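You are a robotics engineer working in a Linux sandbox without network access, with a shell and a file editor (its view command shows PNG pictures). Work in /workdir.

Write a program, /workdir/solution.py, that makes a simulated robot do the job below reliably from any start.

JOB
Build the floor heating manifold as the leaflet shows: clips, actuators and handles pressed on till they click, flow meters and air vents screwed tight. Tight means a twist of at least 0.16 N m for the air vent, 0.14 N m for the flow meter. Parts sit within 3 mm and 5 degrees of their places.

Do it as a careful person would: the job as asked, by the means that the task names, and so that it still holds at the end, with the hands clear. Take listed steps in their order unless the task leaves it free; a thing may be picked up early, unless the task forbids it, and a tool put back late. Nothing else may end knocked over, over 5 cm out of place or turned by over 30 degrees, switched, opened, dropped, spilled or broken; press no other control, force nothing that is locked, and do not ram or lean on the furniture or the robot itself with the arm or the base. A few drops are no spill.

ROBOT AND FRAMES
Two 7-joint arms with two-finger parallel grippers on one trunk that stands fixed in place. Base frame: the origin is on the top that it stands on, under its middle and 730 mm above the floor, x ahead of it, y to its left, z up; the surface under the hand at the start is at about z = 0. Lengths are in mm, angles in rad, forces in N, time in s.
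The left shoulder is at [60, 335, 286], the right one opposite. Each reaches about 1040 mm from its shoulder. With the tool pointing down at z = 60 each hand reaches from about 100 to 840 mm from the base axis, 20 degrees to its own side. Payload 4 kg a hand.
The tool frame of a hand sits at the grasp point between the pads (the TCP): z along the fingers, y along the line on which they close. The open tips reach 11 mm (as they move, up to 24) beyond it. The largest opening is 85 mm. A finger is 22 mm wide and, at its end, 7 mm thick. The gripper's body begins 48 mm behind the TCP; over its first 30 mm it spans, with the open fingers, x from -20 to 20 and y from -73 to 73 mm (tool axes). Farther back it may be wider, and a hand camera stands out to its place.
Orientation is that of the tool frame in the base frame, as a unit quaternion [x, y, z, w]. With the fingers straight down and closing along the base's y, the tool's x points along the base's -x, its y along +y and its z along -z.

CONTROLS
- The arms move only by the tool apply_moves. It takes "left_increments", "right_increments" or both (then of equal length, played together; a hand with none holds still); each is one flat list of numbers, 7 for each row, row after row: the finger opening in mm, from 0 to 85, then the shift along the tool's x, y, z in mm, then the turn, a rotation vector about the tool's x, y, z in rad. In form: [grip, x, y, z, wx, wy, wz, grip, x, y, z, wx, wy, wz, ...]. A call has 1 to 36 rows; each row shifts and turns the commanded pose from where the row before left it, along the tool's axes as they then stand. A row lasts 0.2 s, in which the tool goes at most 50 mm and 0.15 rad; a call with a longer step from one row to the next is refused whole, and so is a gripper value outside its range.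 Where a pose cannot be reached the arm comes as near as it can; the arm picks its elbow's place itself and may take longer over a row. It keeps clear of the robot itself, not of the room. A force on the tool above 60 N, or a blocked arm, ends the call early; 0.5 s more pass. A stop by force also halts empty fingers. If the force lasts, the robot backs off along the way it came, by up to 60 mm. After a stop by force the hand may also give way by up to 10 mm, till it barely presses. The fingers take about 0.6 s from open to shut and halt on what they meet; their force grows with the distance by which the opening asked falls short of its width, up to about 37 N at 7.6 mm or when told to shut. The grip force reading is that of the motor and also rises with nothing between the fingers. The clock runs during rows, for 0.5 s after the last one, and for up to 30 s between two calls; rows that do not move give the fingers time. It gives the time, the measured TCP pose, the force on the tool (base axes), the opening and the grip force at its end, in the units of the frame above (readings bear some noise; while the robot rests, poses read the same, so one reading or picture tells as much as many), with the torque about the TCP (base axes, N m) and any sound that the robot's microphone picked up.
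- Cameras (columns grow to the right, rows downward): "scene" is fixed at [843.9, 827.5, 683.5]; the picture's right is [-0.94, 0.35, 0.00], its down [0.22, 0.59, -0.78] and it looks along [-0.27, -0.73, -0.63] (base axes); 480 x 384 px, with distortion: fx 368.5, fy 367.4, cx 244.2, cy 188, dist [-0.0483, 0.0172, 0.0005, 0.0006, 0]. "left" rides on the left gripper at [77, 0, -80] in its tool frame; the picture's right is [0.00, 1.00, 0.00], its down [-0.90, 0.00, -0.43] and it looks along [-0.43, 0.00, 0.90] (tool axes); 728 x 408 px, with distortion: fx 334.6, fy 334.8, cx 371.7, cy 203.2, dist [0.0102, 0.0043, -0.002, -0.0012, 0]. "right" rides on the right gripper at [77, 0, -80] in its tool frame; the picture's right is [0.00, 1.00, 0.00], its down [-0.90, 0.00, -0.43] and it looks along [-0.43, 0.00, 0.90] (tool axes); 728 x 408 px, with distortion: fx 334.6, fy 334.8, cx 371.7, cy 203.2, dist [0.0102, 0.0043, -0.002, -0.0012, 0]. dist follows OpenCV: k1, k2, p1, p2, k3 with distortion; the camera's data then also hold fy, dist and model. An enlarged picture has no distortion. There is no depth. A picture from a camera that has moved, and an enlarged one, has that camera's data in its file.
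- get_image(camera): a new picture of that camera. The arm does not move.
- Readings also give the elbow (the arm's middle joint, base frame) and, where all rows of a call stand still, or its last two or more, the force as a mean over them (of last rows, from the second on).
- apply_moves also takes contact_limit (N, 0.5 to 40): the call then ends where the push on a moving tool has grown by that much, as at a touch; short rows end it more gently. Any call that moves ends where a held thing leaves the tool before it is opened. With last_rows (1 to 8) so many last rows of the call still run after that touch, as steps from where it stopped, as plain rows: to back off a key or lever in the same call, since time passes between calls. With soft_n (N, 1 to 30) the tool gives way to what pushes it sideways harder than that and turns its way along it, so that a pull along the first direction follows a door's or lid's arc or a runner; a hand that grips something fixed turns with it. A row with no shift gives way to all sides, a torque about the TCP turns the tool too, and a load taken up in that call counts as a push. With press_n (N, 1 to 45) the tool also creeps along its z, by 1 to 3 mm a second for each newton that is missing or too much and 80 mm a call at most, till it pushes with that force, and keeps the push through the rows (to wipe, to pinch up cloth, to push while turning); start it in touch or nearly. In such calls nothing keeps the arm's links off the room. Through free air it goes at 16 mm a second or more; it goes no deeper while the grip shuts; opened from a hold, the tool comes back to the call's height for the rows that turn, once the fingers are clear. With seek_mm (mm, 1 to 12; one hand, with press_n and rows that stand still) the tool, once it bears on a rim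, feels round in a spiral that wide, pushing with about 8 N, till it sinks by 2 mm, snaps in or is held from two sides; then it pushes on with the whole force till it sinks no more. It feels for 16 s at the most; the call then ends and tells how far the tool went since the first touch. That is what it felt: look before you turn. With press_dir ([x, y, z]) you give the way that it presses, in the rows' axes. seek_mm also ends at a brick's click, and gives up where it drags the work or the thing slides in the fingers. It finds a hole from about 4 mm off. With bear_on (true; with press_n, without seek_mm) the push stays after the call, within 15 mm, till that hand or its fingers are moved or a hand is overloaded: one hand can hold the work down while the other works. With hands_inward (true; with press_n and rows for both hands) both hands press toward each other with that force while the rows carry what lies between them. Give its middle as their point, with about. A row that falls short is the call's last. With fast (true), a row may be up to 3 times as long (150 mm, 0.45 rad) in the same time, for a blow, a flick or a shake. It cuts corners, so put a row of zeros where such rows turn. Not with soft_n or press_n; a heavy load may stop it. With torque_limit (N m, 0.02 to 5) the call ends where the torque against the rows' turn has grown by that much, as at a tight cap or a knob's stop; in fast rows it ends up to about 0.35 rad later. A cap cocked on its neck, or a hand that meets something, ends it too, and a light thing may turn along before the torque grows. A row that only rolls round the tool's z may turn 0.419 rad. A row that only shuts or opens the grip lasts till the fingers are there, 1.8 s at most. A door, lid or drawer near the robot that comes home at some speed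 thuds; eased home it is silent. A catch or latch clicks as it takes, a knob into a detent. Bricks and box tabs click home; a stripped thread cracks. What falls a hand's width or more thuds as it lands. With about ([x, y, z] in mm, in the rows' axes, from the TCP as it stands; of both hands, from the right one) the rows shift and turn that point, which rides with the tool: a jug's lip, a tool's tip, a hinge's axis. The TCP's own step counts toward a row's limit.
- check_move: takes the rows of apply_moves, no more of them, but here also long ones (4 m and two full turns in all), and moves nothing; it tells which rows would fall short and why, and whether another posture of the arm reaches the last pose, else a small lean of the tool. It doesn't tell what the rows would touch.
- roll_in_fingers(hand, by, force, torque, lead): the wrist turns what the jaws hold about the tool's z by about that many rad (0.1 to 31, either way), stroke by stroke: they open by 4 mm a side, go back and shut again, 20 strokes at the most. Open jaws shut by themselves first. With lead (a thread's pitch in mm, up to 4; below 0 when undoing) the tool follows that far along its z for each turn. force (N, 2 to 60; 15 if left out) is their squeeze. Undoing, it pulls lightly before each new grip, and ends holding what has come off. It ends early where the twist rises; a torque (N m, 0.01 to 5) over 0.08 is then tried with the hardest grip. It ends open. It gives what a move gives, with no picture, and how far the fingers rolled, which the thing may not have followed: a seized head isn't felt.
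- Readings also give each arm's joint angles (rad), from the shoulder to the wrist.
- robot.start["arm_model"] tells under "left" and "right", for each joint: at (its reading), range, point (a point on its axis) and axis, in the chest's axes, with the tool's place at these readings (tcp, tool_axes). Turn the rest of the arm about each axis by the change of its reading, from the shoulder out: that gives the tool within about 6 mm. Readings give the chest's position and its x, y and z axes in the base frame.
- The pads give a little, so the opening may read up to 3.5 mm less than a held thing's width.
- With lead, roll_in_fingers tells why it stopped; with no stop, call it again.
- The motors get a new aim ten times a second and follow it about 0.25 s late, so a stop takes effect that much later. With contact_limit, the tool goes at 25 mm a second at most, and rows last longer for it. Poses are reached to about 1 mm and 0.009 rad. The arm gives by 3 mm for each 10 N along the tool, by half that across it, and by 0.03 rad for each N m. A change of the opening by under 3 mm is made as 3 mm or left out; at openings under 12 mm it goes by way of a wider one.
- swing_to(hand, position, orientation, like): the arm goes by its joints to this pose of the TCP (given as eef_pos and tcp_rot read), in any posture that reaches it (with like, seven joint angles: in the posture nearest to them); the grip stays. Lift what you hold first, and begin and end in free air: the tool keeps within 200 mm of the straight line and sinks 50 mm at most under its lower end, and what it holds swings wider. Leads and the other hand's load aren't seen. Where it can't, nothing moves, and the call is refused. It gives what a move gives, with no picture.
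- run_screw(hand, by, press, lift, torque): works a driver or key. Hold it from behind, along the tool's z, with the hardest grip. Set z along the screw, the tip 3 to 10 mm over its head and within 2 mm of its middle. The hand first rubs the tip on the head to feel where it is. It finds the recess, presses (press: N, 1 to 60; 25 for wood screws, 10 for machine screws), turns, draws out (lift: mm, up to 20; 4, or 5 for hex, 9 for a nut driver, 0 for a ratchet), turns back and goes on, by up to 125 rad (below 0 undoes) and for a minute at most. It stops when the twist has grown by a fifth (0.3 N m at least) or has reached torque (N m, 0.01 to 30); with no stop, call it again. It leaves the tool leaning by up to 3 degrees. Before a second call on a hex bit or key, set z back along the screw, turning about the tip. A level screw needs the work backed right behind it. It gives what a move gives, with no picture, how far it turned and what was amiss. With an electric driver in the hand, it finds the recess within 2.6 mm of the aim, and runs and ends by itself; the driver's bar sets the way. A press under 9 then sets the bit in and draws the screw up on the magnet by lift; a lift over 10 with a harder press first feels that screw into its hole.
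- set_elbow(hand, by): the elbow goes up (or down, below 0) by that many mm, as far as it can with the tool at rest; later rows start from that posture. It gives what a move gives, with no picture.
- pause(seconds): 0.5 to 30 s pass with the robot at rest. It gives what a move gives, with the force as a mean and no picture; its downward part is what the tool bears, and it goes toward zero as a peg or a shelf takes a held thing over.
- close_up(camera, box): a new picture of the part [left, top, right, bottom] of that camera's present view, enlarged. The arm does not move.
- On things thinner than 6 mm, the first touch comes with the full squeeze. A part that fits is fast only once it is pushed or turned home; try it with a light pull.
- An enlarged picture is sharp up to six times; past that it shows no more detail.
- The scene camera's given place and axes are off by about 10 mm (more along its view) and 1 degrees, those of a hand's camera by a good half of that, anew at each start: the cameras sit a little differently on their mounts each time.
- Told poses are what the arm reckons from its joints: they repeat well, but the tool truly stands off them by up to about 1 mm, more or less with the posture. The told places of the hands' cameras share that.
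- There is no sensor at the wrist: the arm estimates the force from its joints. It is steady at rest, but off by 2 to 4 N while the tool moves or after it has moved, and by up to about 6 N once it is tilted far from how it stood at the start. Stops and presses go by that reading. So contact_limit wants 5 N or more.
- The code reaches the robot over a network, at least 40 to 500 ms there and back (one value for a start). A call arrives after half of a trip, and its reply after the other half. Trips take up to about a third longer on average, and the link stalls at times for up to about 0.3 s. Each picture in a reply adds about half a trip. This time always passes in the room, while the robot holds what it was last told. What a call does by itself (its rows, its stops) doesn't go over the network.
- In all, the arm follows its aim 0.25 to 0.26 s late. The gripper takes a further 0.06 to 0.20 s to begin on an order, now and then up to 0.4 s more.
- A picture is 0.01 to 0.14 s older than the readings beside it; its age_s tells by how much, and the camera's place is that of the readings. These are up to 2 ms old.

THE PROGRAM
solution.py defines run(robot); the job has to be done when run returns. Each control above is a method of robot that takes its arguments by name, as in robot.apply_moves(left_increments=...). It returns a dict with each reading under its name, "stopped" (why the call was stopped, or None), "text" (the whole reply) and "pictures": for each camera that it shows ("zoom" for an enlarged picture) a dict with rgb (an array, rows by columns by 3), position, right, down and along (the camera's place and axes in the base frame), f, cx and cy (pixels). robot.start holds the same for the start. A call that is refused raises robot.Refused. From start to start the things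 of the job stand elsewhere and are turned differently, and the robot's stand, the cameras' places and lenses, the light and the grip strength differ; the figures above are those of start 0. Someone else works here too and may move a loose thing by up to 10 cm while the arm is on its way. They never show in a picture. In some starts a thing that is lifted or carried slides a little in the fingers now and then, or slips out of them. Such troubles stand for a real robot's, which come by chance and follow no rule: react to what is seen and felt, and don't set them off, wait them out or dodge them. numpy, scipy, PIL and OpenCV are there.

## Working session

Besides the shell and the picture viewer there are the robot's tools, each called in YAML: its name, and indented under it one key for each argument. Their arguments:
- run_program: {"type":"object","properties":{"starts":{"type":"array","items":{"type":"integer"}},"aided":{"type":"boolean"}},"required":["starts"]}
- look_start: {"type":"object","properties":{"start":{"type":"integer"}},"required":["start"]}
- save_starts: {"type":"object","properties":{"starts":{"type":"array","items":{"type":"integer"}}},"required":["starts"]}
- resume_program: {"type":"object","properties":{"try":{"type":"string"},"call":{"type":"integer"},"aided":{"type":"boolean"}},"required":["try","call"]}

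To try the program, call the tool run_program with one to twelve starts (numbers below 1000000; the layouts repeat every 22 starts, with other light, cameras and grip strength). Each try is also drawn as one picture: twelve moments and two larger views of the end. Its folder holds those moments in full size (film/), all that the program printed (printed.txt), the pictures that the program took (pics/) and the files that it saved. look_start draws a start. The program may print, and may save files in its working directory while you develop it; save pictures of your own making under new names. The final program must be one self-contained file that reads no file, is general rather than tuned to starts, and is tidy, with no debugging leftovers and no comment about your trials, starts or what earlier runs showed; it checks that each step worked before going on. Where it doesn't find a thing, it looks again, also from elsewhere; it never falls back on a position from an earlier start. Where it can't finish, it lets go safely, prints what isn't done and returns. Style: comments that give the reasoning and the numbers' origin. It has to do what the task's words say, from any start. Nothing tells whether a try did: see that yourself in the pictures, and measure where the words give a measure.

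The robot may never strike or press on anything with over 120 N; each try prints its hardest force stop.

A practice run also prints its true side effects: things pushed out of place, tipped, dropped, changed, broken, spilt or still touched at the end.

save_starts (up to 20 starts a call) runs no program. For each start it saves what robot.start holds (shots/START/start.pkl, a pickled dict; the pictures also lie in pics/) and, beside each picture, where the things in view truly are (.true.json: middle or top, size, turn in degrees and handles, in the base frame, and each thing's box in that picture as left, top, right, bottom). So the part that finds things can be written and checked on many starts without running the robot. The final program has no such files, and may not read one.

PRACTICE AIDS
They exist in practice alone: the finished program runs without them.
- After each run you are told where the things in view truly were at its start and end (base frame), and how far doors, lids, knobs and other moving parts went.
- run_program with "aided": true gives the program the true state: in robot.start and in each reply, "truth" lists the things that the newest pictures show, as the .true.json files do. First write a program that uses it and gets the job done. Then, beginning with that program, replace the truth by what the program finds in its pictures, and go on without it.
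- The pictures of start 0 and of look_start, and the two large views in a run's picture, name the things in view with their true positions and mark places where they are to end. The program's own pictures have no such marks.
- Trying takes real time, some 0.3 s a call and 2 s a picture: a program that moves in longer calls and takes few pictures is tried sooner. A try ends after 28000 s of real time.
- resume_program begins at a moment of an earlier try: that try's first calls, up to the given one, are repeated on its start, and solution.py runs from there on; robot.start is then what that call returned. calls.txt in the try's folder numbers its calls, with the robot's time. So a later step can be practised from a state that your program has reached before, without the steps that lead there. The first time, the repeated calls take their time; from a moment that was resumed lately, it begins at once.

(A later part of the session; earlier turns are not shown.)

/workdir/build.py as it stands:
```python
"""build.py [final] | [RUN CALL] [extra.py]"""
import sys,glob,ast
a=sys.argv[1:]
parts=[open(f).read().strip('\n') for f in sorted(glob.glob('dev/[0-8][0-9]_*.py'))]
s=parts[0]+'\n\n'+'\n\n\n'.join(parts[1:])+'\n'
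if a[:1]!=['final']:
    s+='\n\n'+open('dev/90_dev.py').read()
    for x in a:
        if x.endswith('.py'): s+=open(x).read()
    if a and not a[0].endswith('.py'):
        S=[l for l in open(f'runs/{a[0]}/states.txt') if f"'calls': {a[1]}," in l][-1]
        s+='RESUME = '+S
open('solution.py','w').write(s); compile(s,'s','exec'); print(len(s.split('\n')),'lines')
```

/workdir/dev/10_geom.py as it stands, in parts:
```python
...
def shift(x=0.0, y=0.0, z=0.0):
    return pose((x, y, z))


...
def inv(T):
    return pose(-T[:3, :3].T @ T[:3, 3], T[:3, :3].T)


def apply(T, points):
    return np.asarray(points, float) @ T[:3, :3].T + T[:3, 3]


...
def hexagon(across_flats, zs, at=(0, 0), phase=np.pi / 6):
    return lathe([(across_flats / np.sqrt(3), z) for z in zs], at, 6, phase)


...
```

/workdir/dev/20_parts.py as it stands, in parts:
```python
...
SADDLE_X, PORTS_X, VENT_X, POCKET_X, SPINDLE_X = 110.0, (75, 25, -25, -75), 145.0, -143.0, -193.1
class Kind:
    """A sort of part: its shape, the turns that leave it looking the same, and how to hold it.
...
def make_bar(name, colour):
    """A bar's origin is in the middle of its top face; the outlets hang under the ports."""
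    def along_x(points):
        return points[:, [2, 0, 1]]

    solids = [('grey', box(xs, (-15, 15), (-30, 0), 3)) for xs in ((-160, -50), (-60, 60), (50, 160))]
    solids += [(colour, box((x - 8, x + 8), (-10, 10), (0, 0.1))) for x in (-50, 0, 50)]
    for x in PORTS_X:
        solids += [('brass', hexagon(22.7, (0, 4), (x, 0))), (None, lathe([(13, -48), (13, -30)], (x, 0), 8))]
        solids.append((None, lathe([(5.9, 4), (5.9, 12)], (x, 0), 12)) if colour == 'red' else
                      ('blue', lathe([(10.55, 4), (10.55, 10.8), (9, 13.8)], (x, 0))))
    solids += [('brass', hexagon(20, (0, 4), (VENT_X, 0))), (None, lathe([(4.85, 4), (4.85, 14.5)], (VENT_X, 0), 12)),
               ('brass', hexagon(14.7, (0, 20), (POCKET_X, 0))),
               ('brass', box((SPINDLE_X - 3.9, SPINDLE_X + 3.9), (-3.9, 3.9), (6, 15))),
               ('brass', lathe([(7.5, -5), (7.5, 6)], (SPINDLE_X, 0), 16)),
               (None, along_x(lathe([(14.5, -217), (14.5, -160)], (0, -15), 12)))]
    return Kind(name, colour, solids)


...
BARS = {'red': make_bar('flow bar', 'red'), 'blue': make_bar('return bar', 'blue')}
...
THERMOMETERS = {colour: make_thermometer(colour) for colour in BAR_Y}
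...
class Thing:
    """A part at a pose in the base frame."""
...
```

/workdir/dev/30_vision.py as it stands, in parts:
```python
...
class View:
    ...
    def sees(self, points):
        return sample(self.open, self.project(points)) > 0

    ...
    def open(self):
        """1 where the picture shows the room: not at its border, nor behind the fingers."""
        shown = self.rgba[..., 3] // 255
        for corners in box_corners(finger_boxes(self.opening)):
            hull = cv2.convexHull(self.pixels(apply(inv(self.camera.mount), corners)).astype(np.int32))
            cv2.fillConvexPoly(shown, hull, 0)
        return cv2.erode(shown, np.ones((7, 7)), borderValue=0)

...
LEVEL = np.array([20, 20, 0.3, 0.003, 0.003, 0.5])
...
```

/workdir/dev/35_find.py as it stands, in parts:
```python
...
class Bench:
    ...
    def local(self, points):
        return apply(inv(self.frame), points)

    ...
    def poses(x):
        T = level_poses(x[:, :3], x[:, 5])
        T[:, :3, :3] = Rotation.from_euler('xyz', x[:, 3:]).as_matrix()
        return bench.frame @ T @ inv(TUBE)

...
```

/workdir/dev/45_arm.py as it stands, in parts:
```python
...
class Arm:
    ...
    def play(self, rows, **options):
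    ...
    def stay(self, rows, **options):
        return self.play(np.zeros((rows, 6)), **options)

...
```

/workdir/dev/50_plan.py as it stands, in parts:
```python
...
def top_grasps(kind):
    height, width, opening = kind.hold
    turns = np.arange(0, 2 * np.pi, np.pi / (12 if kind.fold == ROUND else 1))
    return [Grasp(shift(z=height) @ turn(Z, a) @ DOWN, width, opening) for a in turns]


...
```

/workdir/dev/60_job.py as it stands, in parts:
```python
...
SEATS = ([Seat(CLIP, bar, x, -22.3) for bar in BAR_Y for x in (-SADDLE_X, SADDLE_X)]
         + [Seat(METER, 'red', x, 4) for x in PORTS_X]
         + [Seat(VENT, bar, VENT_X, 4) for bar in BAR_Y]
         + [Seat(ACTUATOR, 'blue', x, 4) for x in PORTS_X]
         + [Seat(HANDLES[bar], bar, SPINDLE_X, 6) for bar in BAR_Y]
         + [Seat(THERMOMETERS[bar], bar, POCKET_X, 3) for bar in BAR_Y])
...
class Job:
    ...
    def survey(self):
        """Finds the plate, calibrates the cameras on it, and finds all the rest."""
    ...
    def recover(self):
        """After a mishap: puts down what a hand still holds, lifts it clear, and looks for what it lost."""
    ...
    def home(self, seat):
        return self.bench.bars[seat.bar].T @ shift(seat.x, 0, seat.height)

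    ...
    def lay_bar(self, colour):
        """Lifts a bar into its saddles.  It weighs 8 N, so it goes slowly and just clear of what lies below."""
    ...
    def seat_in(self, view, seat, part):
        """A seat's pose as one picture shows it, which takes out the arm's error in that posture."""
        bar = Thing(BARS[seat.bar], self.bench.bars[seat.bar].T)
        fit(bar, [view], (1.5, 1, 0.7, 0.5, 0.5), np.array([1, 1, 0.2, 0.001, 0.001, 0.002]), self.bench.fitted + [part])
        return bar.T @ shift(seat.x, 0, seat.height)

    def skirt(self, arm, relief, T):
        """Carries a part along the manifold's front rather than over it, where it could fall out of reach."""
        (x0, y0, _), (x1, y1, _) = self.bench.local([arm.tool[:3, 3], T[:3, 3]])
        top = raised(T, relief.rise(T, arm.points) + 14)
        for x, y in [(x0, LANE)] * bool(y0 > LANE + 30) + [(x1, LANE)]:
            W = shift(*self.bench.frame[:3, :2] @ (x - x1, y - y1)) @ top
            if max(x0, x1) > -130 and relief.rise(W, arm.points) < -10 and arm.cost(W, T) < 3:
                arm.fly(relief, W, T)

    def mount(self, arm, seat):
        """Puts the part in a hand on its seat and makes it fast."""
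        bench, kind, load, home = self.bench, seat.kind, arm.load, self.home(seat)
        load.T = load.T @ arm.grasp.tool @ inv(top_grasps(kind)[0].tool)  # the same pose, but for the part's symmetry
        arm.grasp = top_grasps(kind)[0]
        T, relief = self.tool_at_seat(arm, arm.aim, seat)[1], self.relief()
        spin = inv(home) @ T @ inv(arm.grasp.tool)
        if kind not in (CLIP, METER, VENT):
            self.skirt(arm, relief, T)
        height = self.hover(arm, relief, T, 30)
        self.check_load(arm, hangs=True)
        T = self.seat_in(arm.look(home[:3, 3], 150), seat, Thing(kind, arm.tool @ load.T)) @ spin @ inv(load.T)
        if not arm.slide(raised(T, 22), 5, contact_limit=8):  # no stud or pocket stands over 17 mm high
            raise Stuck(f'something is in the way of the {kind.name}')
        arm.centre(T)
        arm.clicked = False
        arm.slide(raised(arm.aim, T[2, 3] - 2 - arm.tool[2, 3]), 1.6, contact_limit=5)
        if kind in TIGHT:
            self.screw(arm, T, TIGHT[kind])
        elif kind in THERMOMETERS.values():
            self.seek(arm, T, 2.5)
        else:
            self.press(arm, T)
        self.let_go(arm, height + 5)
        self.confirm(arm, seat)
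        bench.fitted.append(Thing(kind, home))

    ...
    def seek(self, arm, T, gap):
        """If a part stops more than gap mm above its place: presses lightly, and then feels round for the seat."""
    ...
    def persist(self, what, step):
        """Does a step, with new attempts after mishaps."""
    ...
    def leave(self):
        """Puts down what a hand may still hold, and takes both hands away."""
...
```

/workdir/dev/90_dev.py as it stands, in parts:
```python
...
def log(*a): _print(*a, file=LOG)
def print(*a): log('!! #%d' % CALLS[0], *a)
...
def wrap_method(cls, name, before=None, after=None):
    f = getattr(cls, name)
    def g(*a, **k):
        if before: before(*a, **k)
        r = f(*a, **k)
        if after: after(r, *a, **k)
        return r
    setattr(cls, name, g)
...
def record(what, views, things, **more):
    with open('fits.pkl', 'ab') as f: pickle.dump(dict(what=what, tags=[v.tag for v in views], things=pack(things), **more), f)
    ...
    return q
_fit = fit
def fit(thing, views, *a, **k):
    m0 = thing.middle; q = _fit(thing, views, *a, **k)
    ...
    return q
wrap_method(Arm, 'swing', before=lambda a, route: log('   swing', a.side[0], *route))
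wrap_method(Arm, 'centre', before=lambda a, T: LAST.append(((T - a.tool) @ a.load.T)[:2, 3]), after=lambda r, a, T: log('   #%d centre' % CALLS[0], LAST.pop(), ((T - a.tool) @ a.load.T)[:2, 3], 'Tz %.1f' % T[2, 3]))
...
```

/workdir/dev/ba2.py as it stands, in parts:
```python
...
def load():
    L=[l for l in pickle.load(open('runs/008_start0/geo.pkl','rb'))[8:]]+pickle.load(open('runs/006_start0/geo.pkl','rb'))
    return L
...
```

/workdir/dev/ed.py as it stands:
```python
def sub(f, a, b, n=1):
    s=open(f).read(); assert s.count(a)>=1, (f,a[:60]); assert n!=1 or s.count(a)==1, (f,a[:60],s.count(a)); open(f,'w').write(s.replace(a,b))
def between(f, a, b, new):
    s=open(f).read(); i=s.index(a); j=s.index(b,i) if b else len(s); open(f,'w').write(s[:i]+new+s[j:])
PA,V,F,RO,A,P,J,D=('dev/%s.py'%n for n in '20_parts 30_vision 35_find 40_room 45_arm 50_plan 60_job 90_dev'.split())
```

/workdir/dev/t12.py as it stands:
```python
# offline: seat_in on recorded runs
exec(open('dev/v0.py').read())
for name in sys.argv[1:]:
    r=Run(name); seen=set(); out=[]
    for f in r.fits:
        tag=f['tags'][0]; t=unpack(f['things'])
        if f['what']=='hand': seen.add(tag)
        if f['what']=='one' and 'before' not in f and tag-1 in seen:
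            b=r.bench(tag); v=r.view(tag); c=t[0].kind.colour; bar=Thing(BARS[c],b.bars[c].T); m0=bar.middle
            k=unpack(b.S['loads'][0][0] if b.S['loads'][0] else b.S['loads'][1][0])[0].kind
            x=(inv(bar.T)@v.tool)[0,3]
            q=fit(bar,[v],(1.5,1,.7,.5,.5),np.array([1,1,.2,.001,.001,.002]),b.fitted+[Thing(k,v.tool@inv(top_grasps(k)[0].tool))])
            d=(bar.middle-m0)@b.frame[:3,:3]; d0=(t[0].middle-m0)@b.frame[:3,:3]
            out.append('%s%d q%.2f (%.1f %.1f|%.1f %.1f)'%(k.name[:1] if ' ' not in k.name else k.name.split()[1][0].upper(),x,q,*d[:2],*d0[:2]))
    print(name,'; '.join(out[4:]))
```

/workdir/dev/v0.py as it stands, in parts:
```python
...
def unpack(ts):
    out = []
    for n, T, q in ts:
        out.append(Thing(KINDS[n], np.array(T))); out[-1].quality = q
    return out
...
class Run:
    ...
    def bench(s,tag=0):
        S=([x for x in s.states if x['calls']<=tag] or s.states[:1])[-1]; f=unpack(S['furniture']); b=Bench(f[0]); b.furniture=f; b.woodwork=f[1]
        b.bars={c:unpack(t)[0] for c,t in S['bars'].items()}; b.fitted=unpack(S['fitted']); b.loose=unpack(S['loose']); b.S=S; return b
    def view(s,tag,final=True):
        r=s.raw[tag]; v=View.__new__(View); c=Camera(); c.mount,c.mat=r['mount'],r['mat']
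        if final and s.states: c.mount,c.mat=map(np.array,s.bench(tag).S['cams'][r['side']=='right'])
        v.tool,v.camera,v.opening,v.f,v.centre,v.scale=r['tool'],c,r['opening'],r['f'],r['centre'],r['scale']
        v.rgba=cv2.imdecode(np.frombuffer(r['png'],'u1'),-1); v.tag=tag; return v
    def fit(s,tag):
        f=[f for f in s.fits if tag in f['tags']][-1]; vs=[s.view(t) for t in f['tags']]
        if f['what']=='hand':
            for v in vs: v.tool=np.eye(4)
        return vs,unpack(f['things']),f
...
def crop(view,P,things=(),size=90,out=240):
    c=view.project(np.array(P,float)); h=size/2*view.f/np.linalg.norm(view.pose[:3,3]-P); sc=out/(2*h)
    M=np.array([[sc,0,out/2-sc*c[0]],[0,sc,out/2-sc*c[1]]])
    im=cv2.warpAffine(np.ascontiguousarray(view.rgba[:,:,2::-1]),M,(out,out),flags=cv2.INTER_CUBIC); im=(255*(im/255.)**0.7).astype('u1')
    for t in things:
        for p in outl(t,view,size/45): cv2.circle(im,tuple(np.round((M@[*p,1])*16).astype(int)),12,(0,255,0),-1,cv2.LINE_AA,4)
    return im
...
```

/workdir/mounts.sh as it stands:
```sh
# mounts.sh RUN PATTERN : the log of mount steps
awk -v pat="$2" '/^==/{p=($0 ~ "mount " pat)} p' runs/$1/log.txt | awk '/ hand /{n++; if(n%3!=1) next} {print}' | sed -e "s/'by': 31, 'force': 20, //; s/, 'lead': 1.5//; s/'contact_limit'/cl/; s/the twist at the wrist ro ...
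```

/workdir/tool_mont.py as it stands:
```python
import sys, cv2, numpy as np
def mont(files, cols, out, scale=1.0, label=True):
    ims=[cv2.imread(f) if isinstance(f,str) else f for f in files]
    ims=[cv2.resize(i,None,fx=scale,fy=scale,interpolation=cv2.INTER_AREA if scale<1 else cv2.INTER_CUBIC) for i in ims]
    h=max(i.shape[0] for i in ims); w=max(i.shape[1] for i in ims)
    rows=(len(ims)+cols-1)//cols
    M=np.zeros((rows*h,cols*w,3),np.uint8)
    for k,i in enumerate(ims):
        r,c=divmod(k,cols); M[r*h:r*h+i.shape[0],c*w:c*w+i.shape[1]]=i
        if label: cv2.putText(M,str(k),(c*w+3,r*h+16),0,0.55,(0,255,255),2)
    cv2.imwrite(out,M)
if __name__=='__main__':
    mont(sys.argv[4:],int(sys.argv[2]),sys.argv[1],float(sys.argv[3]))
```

```bash
cd /workdir; cat > dev/t13.py <<'E'
exec(open('dev/v0.py').read())
r=Run('019_start2'); ims=[]
for tag,c in ((768,'red'),(792,'blue')):
    b=r.bench(tag); v=r.view(tag); k=THERMOMETERS[c]
    bar=Thing(BARS[c],b.bars[c].T); P=apply(bar.T,(POCKET_X,0,10)); ims.append(crop(v,P,[bar],50,420))
    fit(bar,[v],(1.5,1,.7,.5,.5),np.array([1,1,.2,.001,.001,.002]),b.fitted+[Thing(k,v.tool@inv(top_grasps(k)[0].tool))])
    ims.append(crop(v,P,[bar],50,420))
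mont(ims,4,'v/m1.png',0.8)
E
python3 dev/t13.py; sh mounts.sh 019_start2 ".*thermo" | cut -c1-230
```

```text
== #765 mount red thermometer at -143 mm on the flow bar
   #767 hand red thermometer q0.76 [-0.2  0.1  0.1] [ 0.2 -0.2  0. ]
   #768 local bar 0.44 [ 0.1  0.2 -0. ]
   #770 apply l {cl: 5} [-143.   48.  142.] F [ 0.5 -1.4  2.4] Mz 0.06 w 37.2 STOP
   #771 apply l {'press_n': 9, 'seek_mm': 4} [-139.    47.3  125.5] F [ 1.  -2.   2.1] Mz 0.01 w 37.2 the left tool went since the first touch: [0.2, 4.1, -16.8] | stopped in row 3 (left han
   #772 apply l {'press_n': 2} [-139.    47.3  125.5] F [ 0.8 -1.2  2. ] Mz 0.00 w 37.2 
   #776 local bar 0.00 [0. 0. 0.]
   #776 see red thermometer q0.81 [ 1.8 -0.3  0.8] [-1.7  0.6 -2.3]
== #789 mount blue thermometer at -143 mm on the return bar
   #791 hand blue thermometer q0.71 [-0.   0.1  0.2] [-0.1  0.2 -0. ]
   #792 local bar 0.29 [ 0.1  0.2 -0. ]
   #794 apply l {cl: 5} [-142.5  -48.2  125.6] F [ 3.7 -0.9  4.7] Mz 0.19 w 37.7 STOP
   #798 local bar 0.00 [0. 0. 0.]
   #798 see blue thermometer q0.91 [0.3 0.5 1.6] [-0.3  0.3  0.6]
LEFT []
```

View /workdir/v/m1.png

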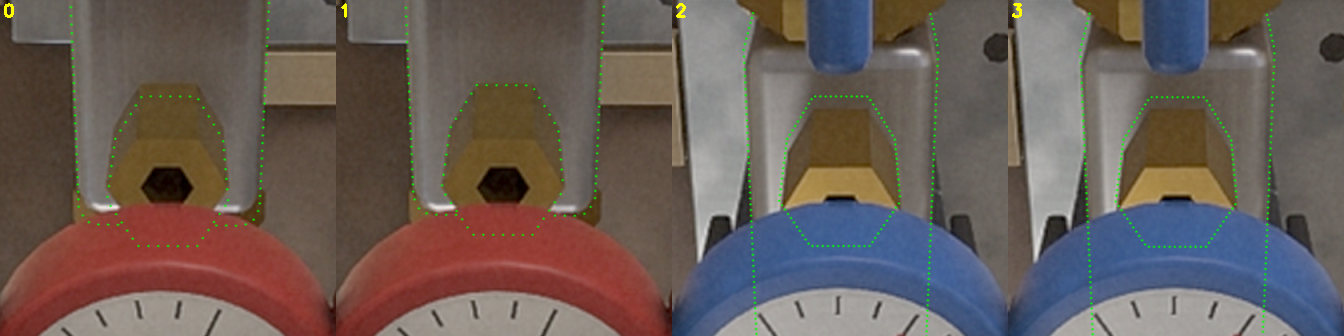

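```bash
cd /workdir; cat > dev/t13.py <<'E'
exec(open('dev/v0.py').read())
def only(k,pick): return Kind('p','brass',[(c if pick(p) else None,p) for c,p in k.shape.solids])
res={}
for s in (1,2,3,5,6,7,8,9):
    r=Run('019_start%d'%s)
    for f in r.fits:
        tag=f['tags'][0]; t=unpack(f['things'])
        if f['what']=='one' and t and t[0].kind in BARS.values() and 'before' in f:
            v=r.view(tag); k=t[0].kind
            ports=Thing(only(k,lambda p: abs(p[:,0].mean())<100 or np.ptp(p[:,0])>60),t[0].T)
            fit(ports,[v],(1.5,1,.7,.5,.5),LEVEL)
            for name,x in (('pocket',POCKET_X),('spindle',SPINDLE_X),('vent',VENT_X)):
                if v.sees(apply(ports.T,[(x,0,10)]))[0]:
                    q=Thing(only(k,lambda p: abs(p[:,0].mean()-x)<1),ports.T); q.kind.shape.radius=20
                    w=fit(q,[v],(2,1.5,1,.7,.5,.5),np.array([5,5,.01,1e-4,1e-4,1e-4]))
                    if w>0.3: res.setdefault(name,[]).append((*(inv(ports.T)@q.T)[:2,3],w,np.sign((inv(ports.T)@v.tool)[0,0])))
for n,x in res.items(): x=np.array(x); print(n,len(x),np.median(x,0),x[:,0].round(1),x[:,3])
E
OMP_NUM_THREADS=1 python3 dev/t13.py
```

```text
(no output)
```

```bash
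cd /workdir; cat > dev/t13.py <<'E'
exec(open('dev/v0.py').read())
def only(k,pick): return Kind('p','brass',[(c if pick(p) else None,p) for c,p in k.shape.solids])
res={}; ims=[]
for s in (1,2,3,5,6,7,8,9):
    r=Run('019_start%d'%s); b=r.bench(400)
    for tag,raw in r.raw.items():
        if not 70<tag<400: continue
        for c,bar in b.bars.items():
            k=bar.kind; eye=raw['tool']@raw['mount']
            for name,x in (('pocket',POCKET_X),('spindle',SPINDLE_X),('vent',VENT_X)):
                q=apply(inv(eye)@bar.T,(x,0,10))
                if q[2]<50 or raw['f']/q[2]<1.8 or abs(q[0]/q[2])>330/raw['f'] or abs(q[1]/q[2])>170/raw['f']: continue
                v=r.view(tag)
                ports=Thing(only(k,lambda p: abs(p[:,0].mean())<100 or np.ptp(p[:,0])>60),bar.T)
                if v.sees(apply(ports.T,[(x,0,10)]))[0] and v.sees(apply(ports.T,[(xx,0,4) for xx in PORTS_X])).sum()>=1:
                    if fit(ports,[v],(2,1.5,1,.7,.5,.5),LEVEL,b.fitted)<0.35: continue
                    q=Thing(only(k,lambda p: abs(p[:,0].mean()-x)<1),ports.T); q.kind.shape.radius=20
                    w=fit(q,[v],(2,1.5,1,.7,.5,.5),np.array([5,5,.01,1e-4,1e-4,1e-4]))
                    if w>0.3:
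                        res.setdefault(name,[]).append((*(inv(ports.T)@q.T)[:2,3],w,np.sign((inv(ports.T)@v.pose)[0,3]-x)))
                        if name=='pocket' and len(ims)<12: ims.append(crop(v,apply(q.T,(x,0,10)),[q],40,220))
for n,x in res.items(): x=np.array(x); print(n,len(x),np.median(x,0),'\n  from -x',x[x[:,3]<0,0].round(1),'\n  from +x',x[x[:,3]>0,0].round(1))
mont(ims,6,'v/m1.png',1)
E
OMP_NUM_THREADS=1 python3 dev/t13.py
```

```text
vent 46 [ 0.52 -0.1   0.8  -1.  ] 
  from -x [ 0.4 -0.6 -0.   0.6  0.6  0.4  0.7  0.8  0.7  0.5  0.5  0.7  0.4  0.5  0.5  0.6  0.4  0.1  0.4  0.8  0.5  0.4  0.5  0.7  0.6  0.6  0.4  0.5  0.9  0.7  1.   0.   0.3] 
  from +x [ 0.6 -0.1  0.2  0.3  0.1  0.3  0.5  0.5 -0.9  1.  -0.4  0.6  0.6]
pocket 39 [-0.55 -0.06  0.81  1.  ] 
  from -x [-0.3 -0.5 -0.5 -0.6 -0.4 -0.4 -0.5] 
  from +x [-0.7 -0.5 -1.1 -0.5 -0.6 -1.  -0.7 -0.8 -0.8 -0.5 -1.2 -0.5 -0.9 -0.9 -0.7 -0.8 -0.7 -0.7 -0.4 -0.5 -1.  -0.5 -0.4 -0.9 -0.4 -0.6 -0.3 -0.5 -0.5 -0.5 -0.3 -0.7]
spindle 3 [-0.71  0.11  0.69  1.  ] 
  from -x [] 
  from +x [-0.7 -1.8  0.2]
```

```bash
cd /workdir; python3 - <<'E'
exec(open('dev/ed.py').read())
sub(PA,"('brass', hexagon(14.7, (0, 20), (POCKET_X, 0))),","('brass', hexagon(14.7, (0, 20), (POCKET_X, 0))), ('dark', hexagon(6.4, (20, 20.1), (POCKET_X, 0))),")
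sub(J,"fit(bar, [view], (1.5, 1, 0.7, 0.5, 0.5), np.array([1, 1, 0.2, 0.001, 0.001, 0.002]), self.bench.fitted + [part])","fit(bar, [view], (2, 1.5, 1, 0.7, 0.5, 0.5), np.array([1.5, 1.5, 0.2, 0.001, 0.001, 0.002]), self.bench.fitted + [part])")
sub(J,"""            self.seek(arm, T, 2.5)
""","""            arm.stay(2, press_n=5)  # it is a loose fit
            self.seek(arm, T, 5)
""")
sub('dev/t12.py',"(1.5,1,.7,.5,.5),np.array([1,1,","(2,1.5,1,.7,.5,.5),np.array([1.5,1.5,")
E
OMP_NUM_THREADS=1 python3 dev/t12.py 019_start2 019_start7 019_start5 019_start8 | cut -c1-700
cat > dev/e2.py <<'E'
import os, re
START = int(re.findall(r'start(\d+)', os.getcwd())[-1]) if 'start' in os.getcwd() else 0
_trace = Arm.trace; DROPS = []
def trace(self, poses, **o):
    if o and self.load and self.load.kind not in DROPS:
        DROPS.append(self.load.kind); k = (2 + 3 * (START % 10) + 13 * (len(DROPS) - 1)) % 30 + 1
        _trace(self, poses[:k], **o)
        log('   DROP at', k, JOB[0].bench.local(self.tool[:3, 3]))
        load, self.load = self.load, None
        steps = [inv(A) @ B for A, B in zip([self.aim] + poses[k:], poses[k:k + 2])]
        self.grip = 34 if START % 2 else 60; self.play([np.zeros(6)] * 2); self.grip = 0; self.load = load
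        return _trace(self, poses[k:], **o)
    return _trace(self, poses, **o)
Arm.trace = trace
def EXTRA(j):
    log(os.getcwd()); j.to_do = list(SEATS)
    j.survey(); j.persist('clearing', j.clear_site)
    for colour in list(j.bars_to_do):
        try: j.persist(BARS[colour].name, lambda: j.lay_bar(colour)); j.bars_to_do.remove(colour)
        except Stuck as e: print('GAVE UP', e); j.recover(); break
    j.leave()
ATTEMPTS = 4
E
python3 build.py dev/e2.py
```

```text
019_start2 M74 q0.66 (0.1 -0.1|0.2 0.0); M24 q0.67 (-0.3 0.3|-0.2 0.3); M-25 q0.63 (0.6 0.0|0.6 0.1); M-75 q0.52 (-0.7 0.6|-0.7 0.6); V144 q0.58 (0.2 -0.2|0.0 0.0); V144 q0.62 (0.4 0.7|0.0 0.5); a75 q0.47 (-1.1 1.1|-0.2 0.1); a24 q0.64 (-0.7 0.5|-0.6 0.5); a-25 q0.58 (-0.1 0.1|-0.0 0.1); a-74 q0.62 (0.3 0.2|0.4 0.2); H-192 q0.52 (0.4 0.3|0.5 0.3); H-193 q0.52 (0.9 0.4|0.8 0.4); T-142 q0.50 (2.1 0.2|0.1 0.2); T-142 q0.41 (2.0 0.1|0.1 0.2)
019_start7 M74 q0.68 (-0.3 -0.2|-0.2 -0.2); M25 q0.42 (0.1 -0.7|0.1 -0.6); M-24 q0.65 (0.0 0.7|-0.0 0.7); M-74 q0.49 (0.5 0.9|0.5 0.9); V145 q0.57 (1.1 -1.1|0.0 0.0); V145 q0.43 (0.9 0.1|-0.5 0.2); a75 q0.23 (-0.3 -0.2|-0.2 -0.3); a24 q0.64 (-0.4 -1.5|-0.3 -1.4); a-24 q0.61 (-0.3 -1.2|-0.3 -1.1); a-75 q0.59 (0.1 -0.1|0.1 -0.1); H-192 q0.61 (1.4 1.0|0.5 0.7)
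019_start5 M75 q0.67 (0.2 -0.2|0.2 -0.3); M24 q0.66 (1.2 -0.5|1.1 -0.4); M-24 q0.60 (0.7 -0.3|0.6 -0.2); M-73 q0.52 (2.1 0.8|-0.1 0.7); V144 q0.64 (0.1 -1.0|0.0 0.0); V144 q0.69 (-0.2 0.5|-0.3 0.4); a75 q0.61 (0.1 0.2|0.2 0.2); a25 q0.57 (0.9 0.3|0.7 0.2); a-25 q0.63 (2.1 1.0|0.2 0.0); a-75 q0.55 (0.8 0.0|0.7 -0.1)
019_start8 M74 q0.68 (-0.0 0.3|-0.0 0.3); M24 q0.48 (0.9 -0.7|0.6 -0.6); M-24 q0.63 (-0.5 -0.2|-0.5 -0.2); M-75 q0.51 (-0.2 0.2|-0.2 0.2); V145 q0.62 (0.5 -0.2|0.0 0.0); V144 q0.66 (0.0 0.1|-0.3 -0.0); a75 q0.58 (0.8 -1.3|0.1 -0.3); a25 q0.55 (1.0 -1.2|0.0 0.0); a-25 q0.60 (0.5 -1.0|0.2 -1.0); a-75 q0.52 (0.6 -0.9|0.5 -0.6)
2123 lines
```

```bash
cd /workdir; python3 - <<'E'
exec(open('dev/ed.py').read())
between(J,"        bar = Thing(BARS[seat.bar], self.bench.bars[seat.bar].T)\n        fit(bar","    def skirt(",'''        bars = [Thing(BARS[seat.bar], self.bench.bars[seat.bar].T @ shift(x)) for x in (0, -2, 2)]
        doubt = np.array([1.5, 1.5, 0.2, 0.001, 0.001, 0.002])
        shares = [fit(bar, [view], (2, 1.5, 1, 0.7, 0.5, 0.5), doubt, self.bench.fitted + [part]) for bar in bars]
        return bars[np.argmax(np.add(shares, (0.05, 0, 0)))].T @ shift(seat.x, 0, seat.height)

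''')
between(D,"_fit = fit\n","wrap_method(Arm, 'swing'",'''def local_seat(T, j, view, seat, part):
    record('one', [view], [Thing(BARS[seat.bar], T @ shift(-seat.x, 0, -seat.height))]); log('   #%d local bar' % CALLS[0], (T - j.home(seat))[:3, 3] @ j.bench.frame[:3, :3])
wrap_method(Job, 'seat_in', after=local_seat)
''')
sub('dev/e2.py',"if 'start' in os.getcwd() else 0","if re.findall(r'start(\\d+)', os.getcwd()) else int.from_bytes(os.urandom(1), 'big')")
E
python3 build.py dev/e2.py; python3 -c "import solution"; rm -f log.txt
```

```text
2121 lines
```

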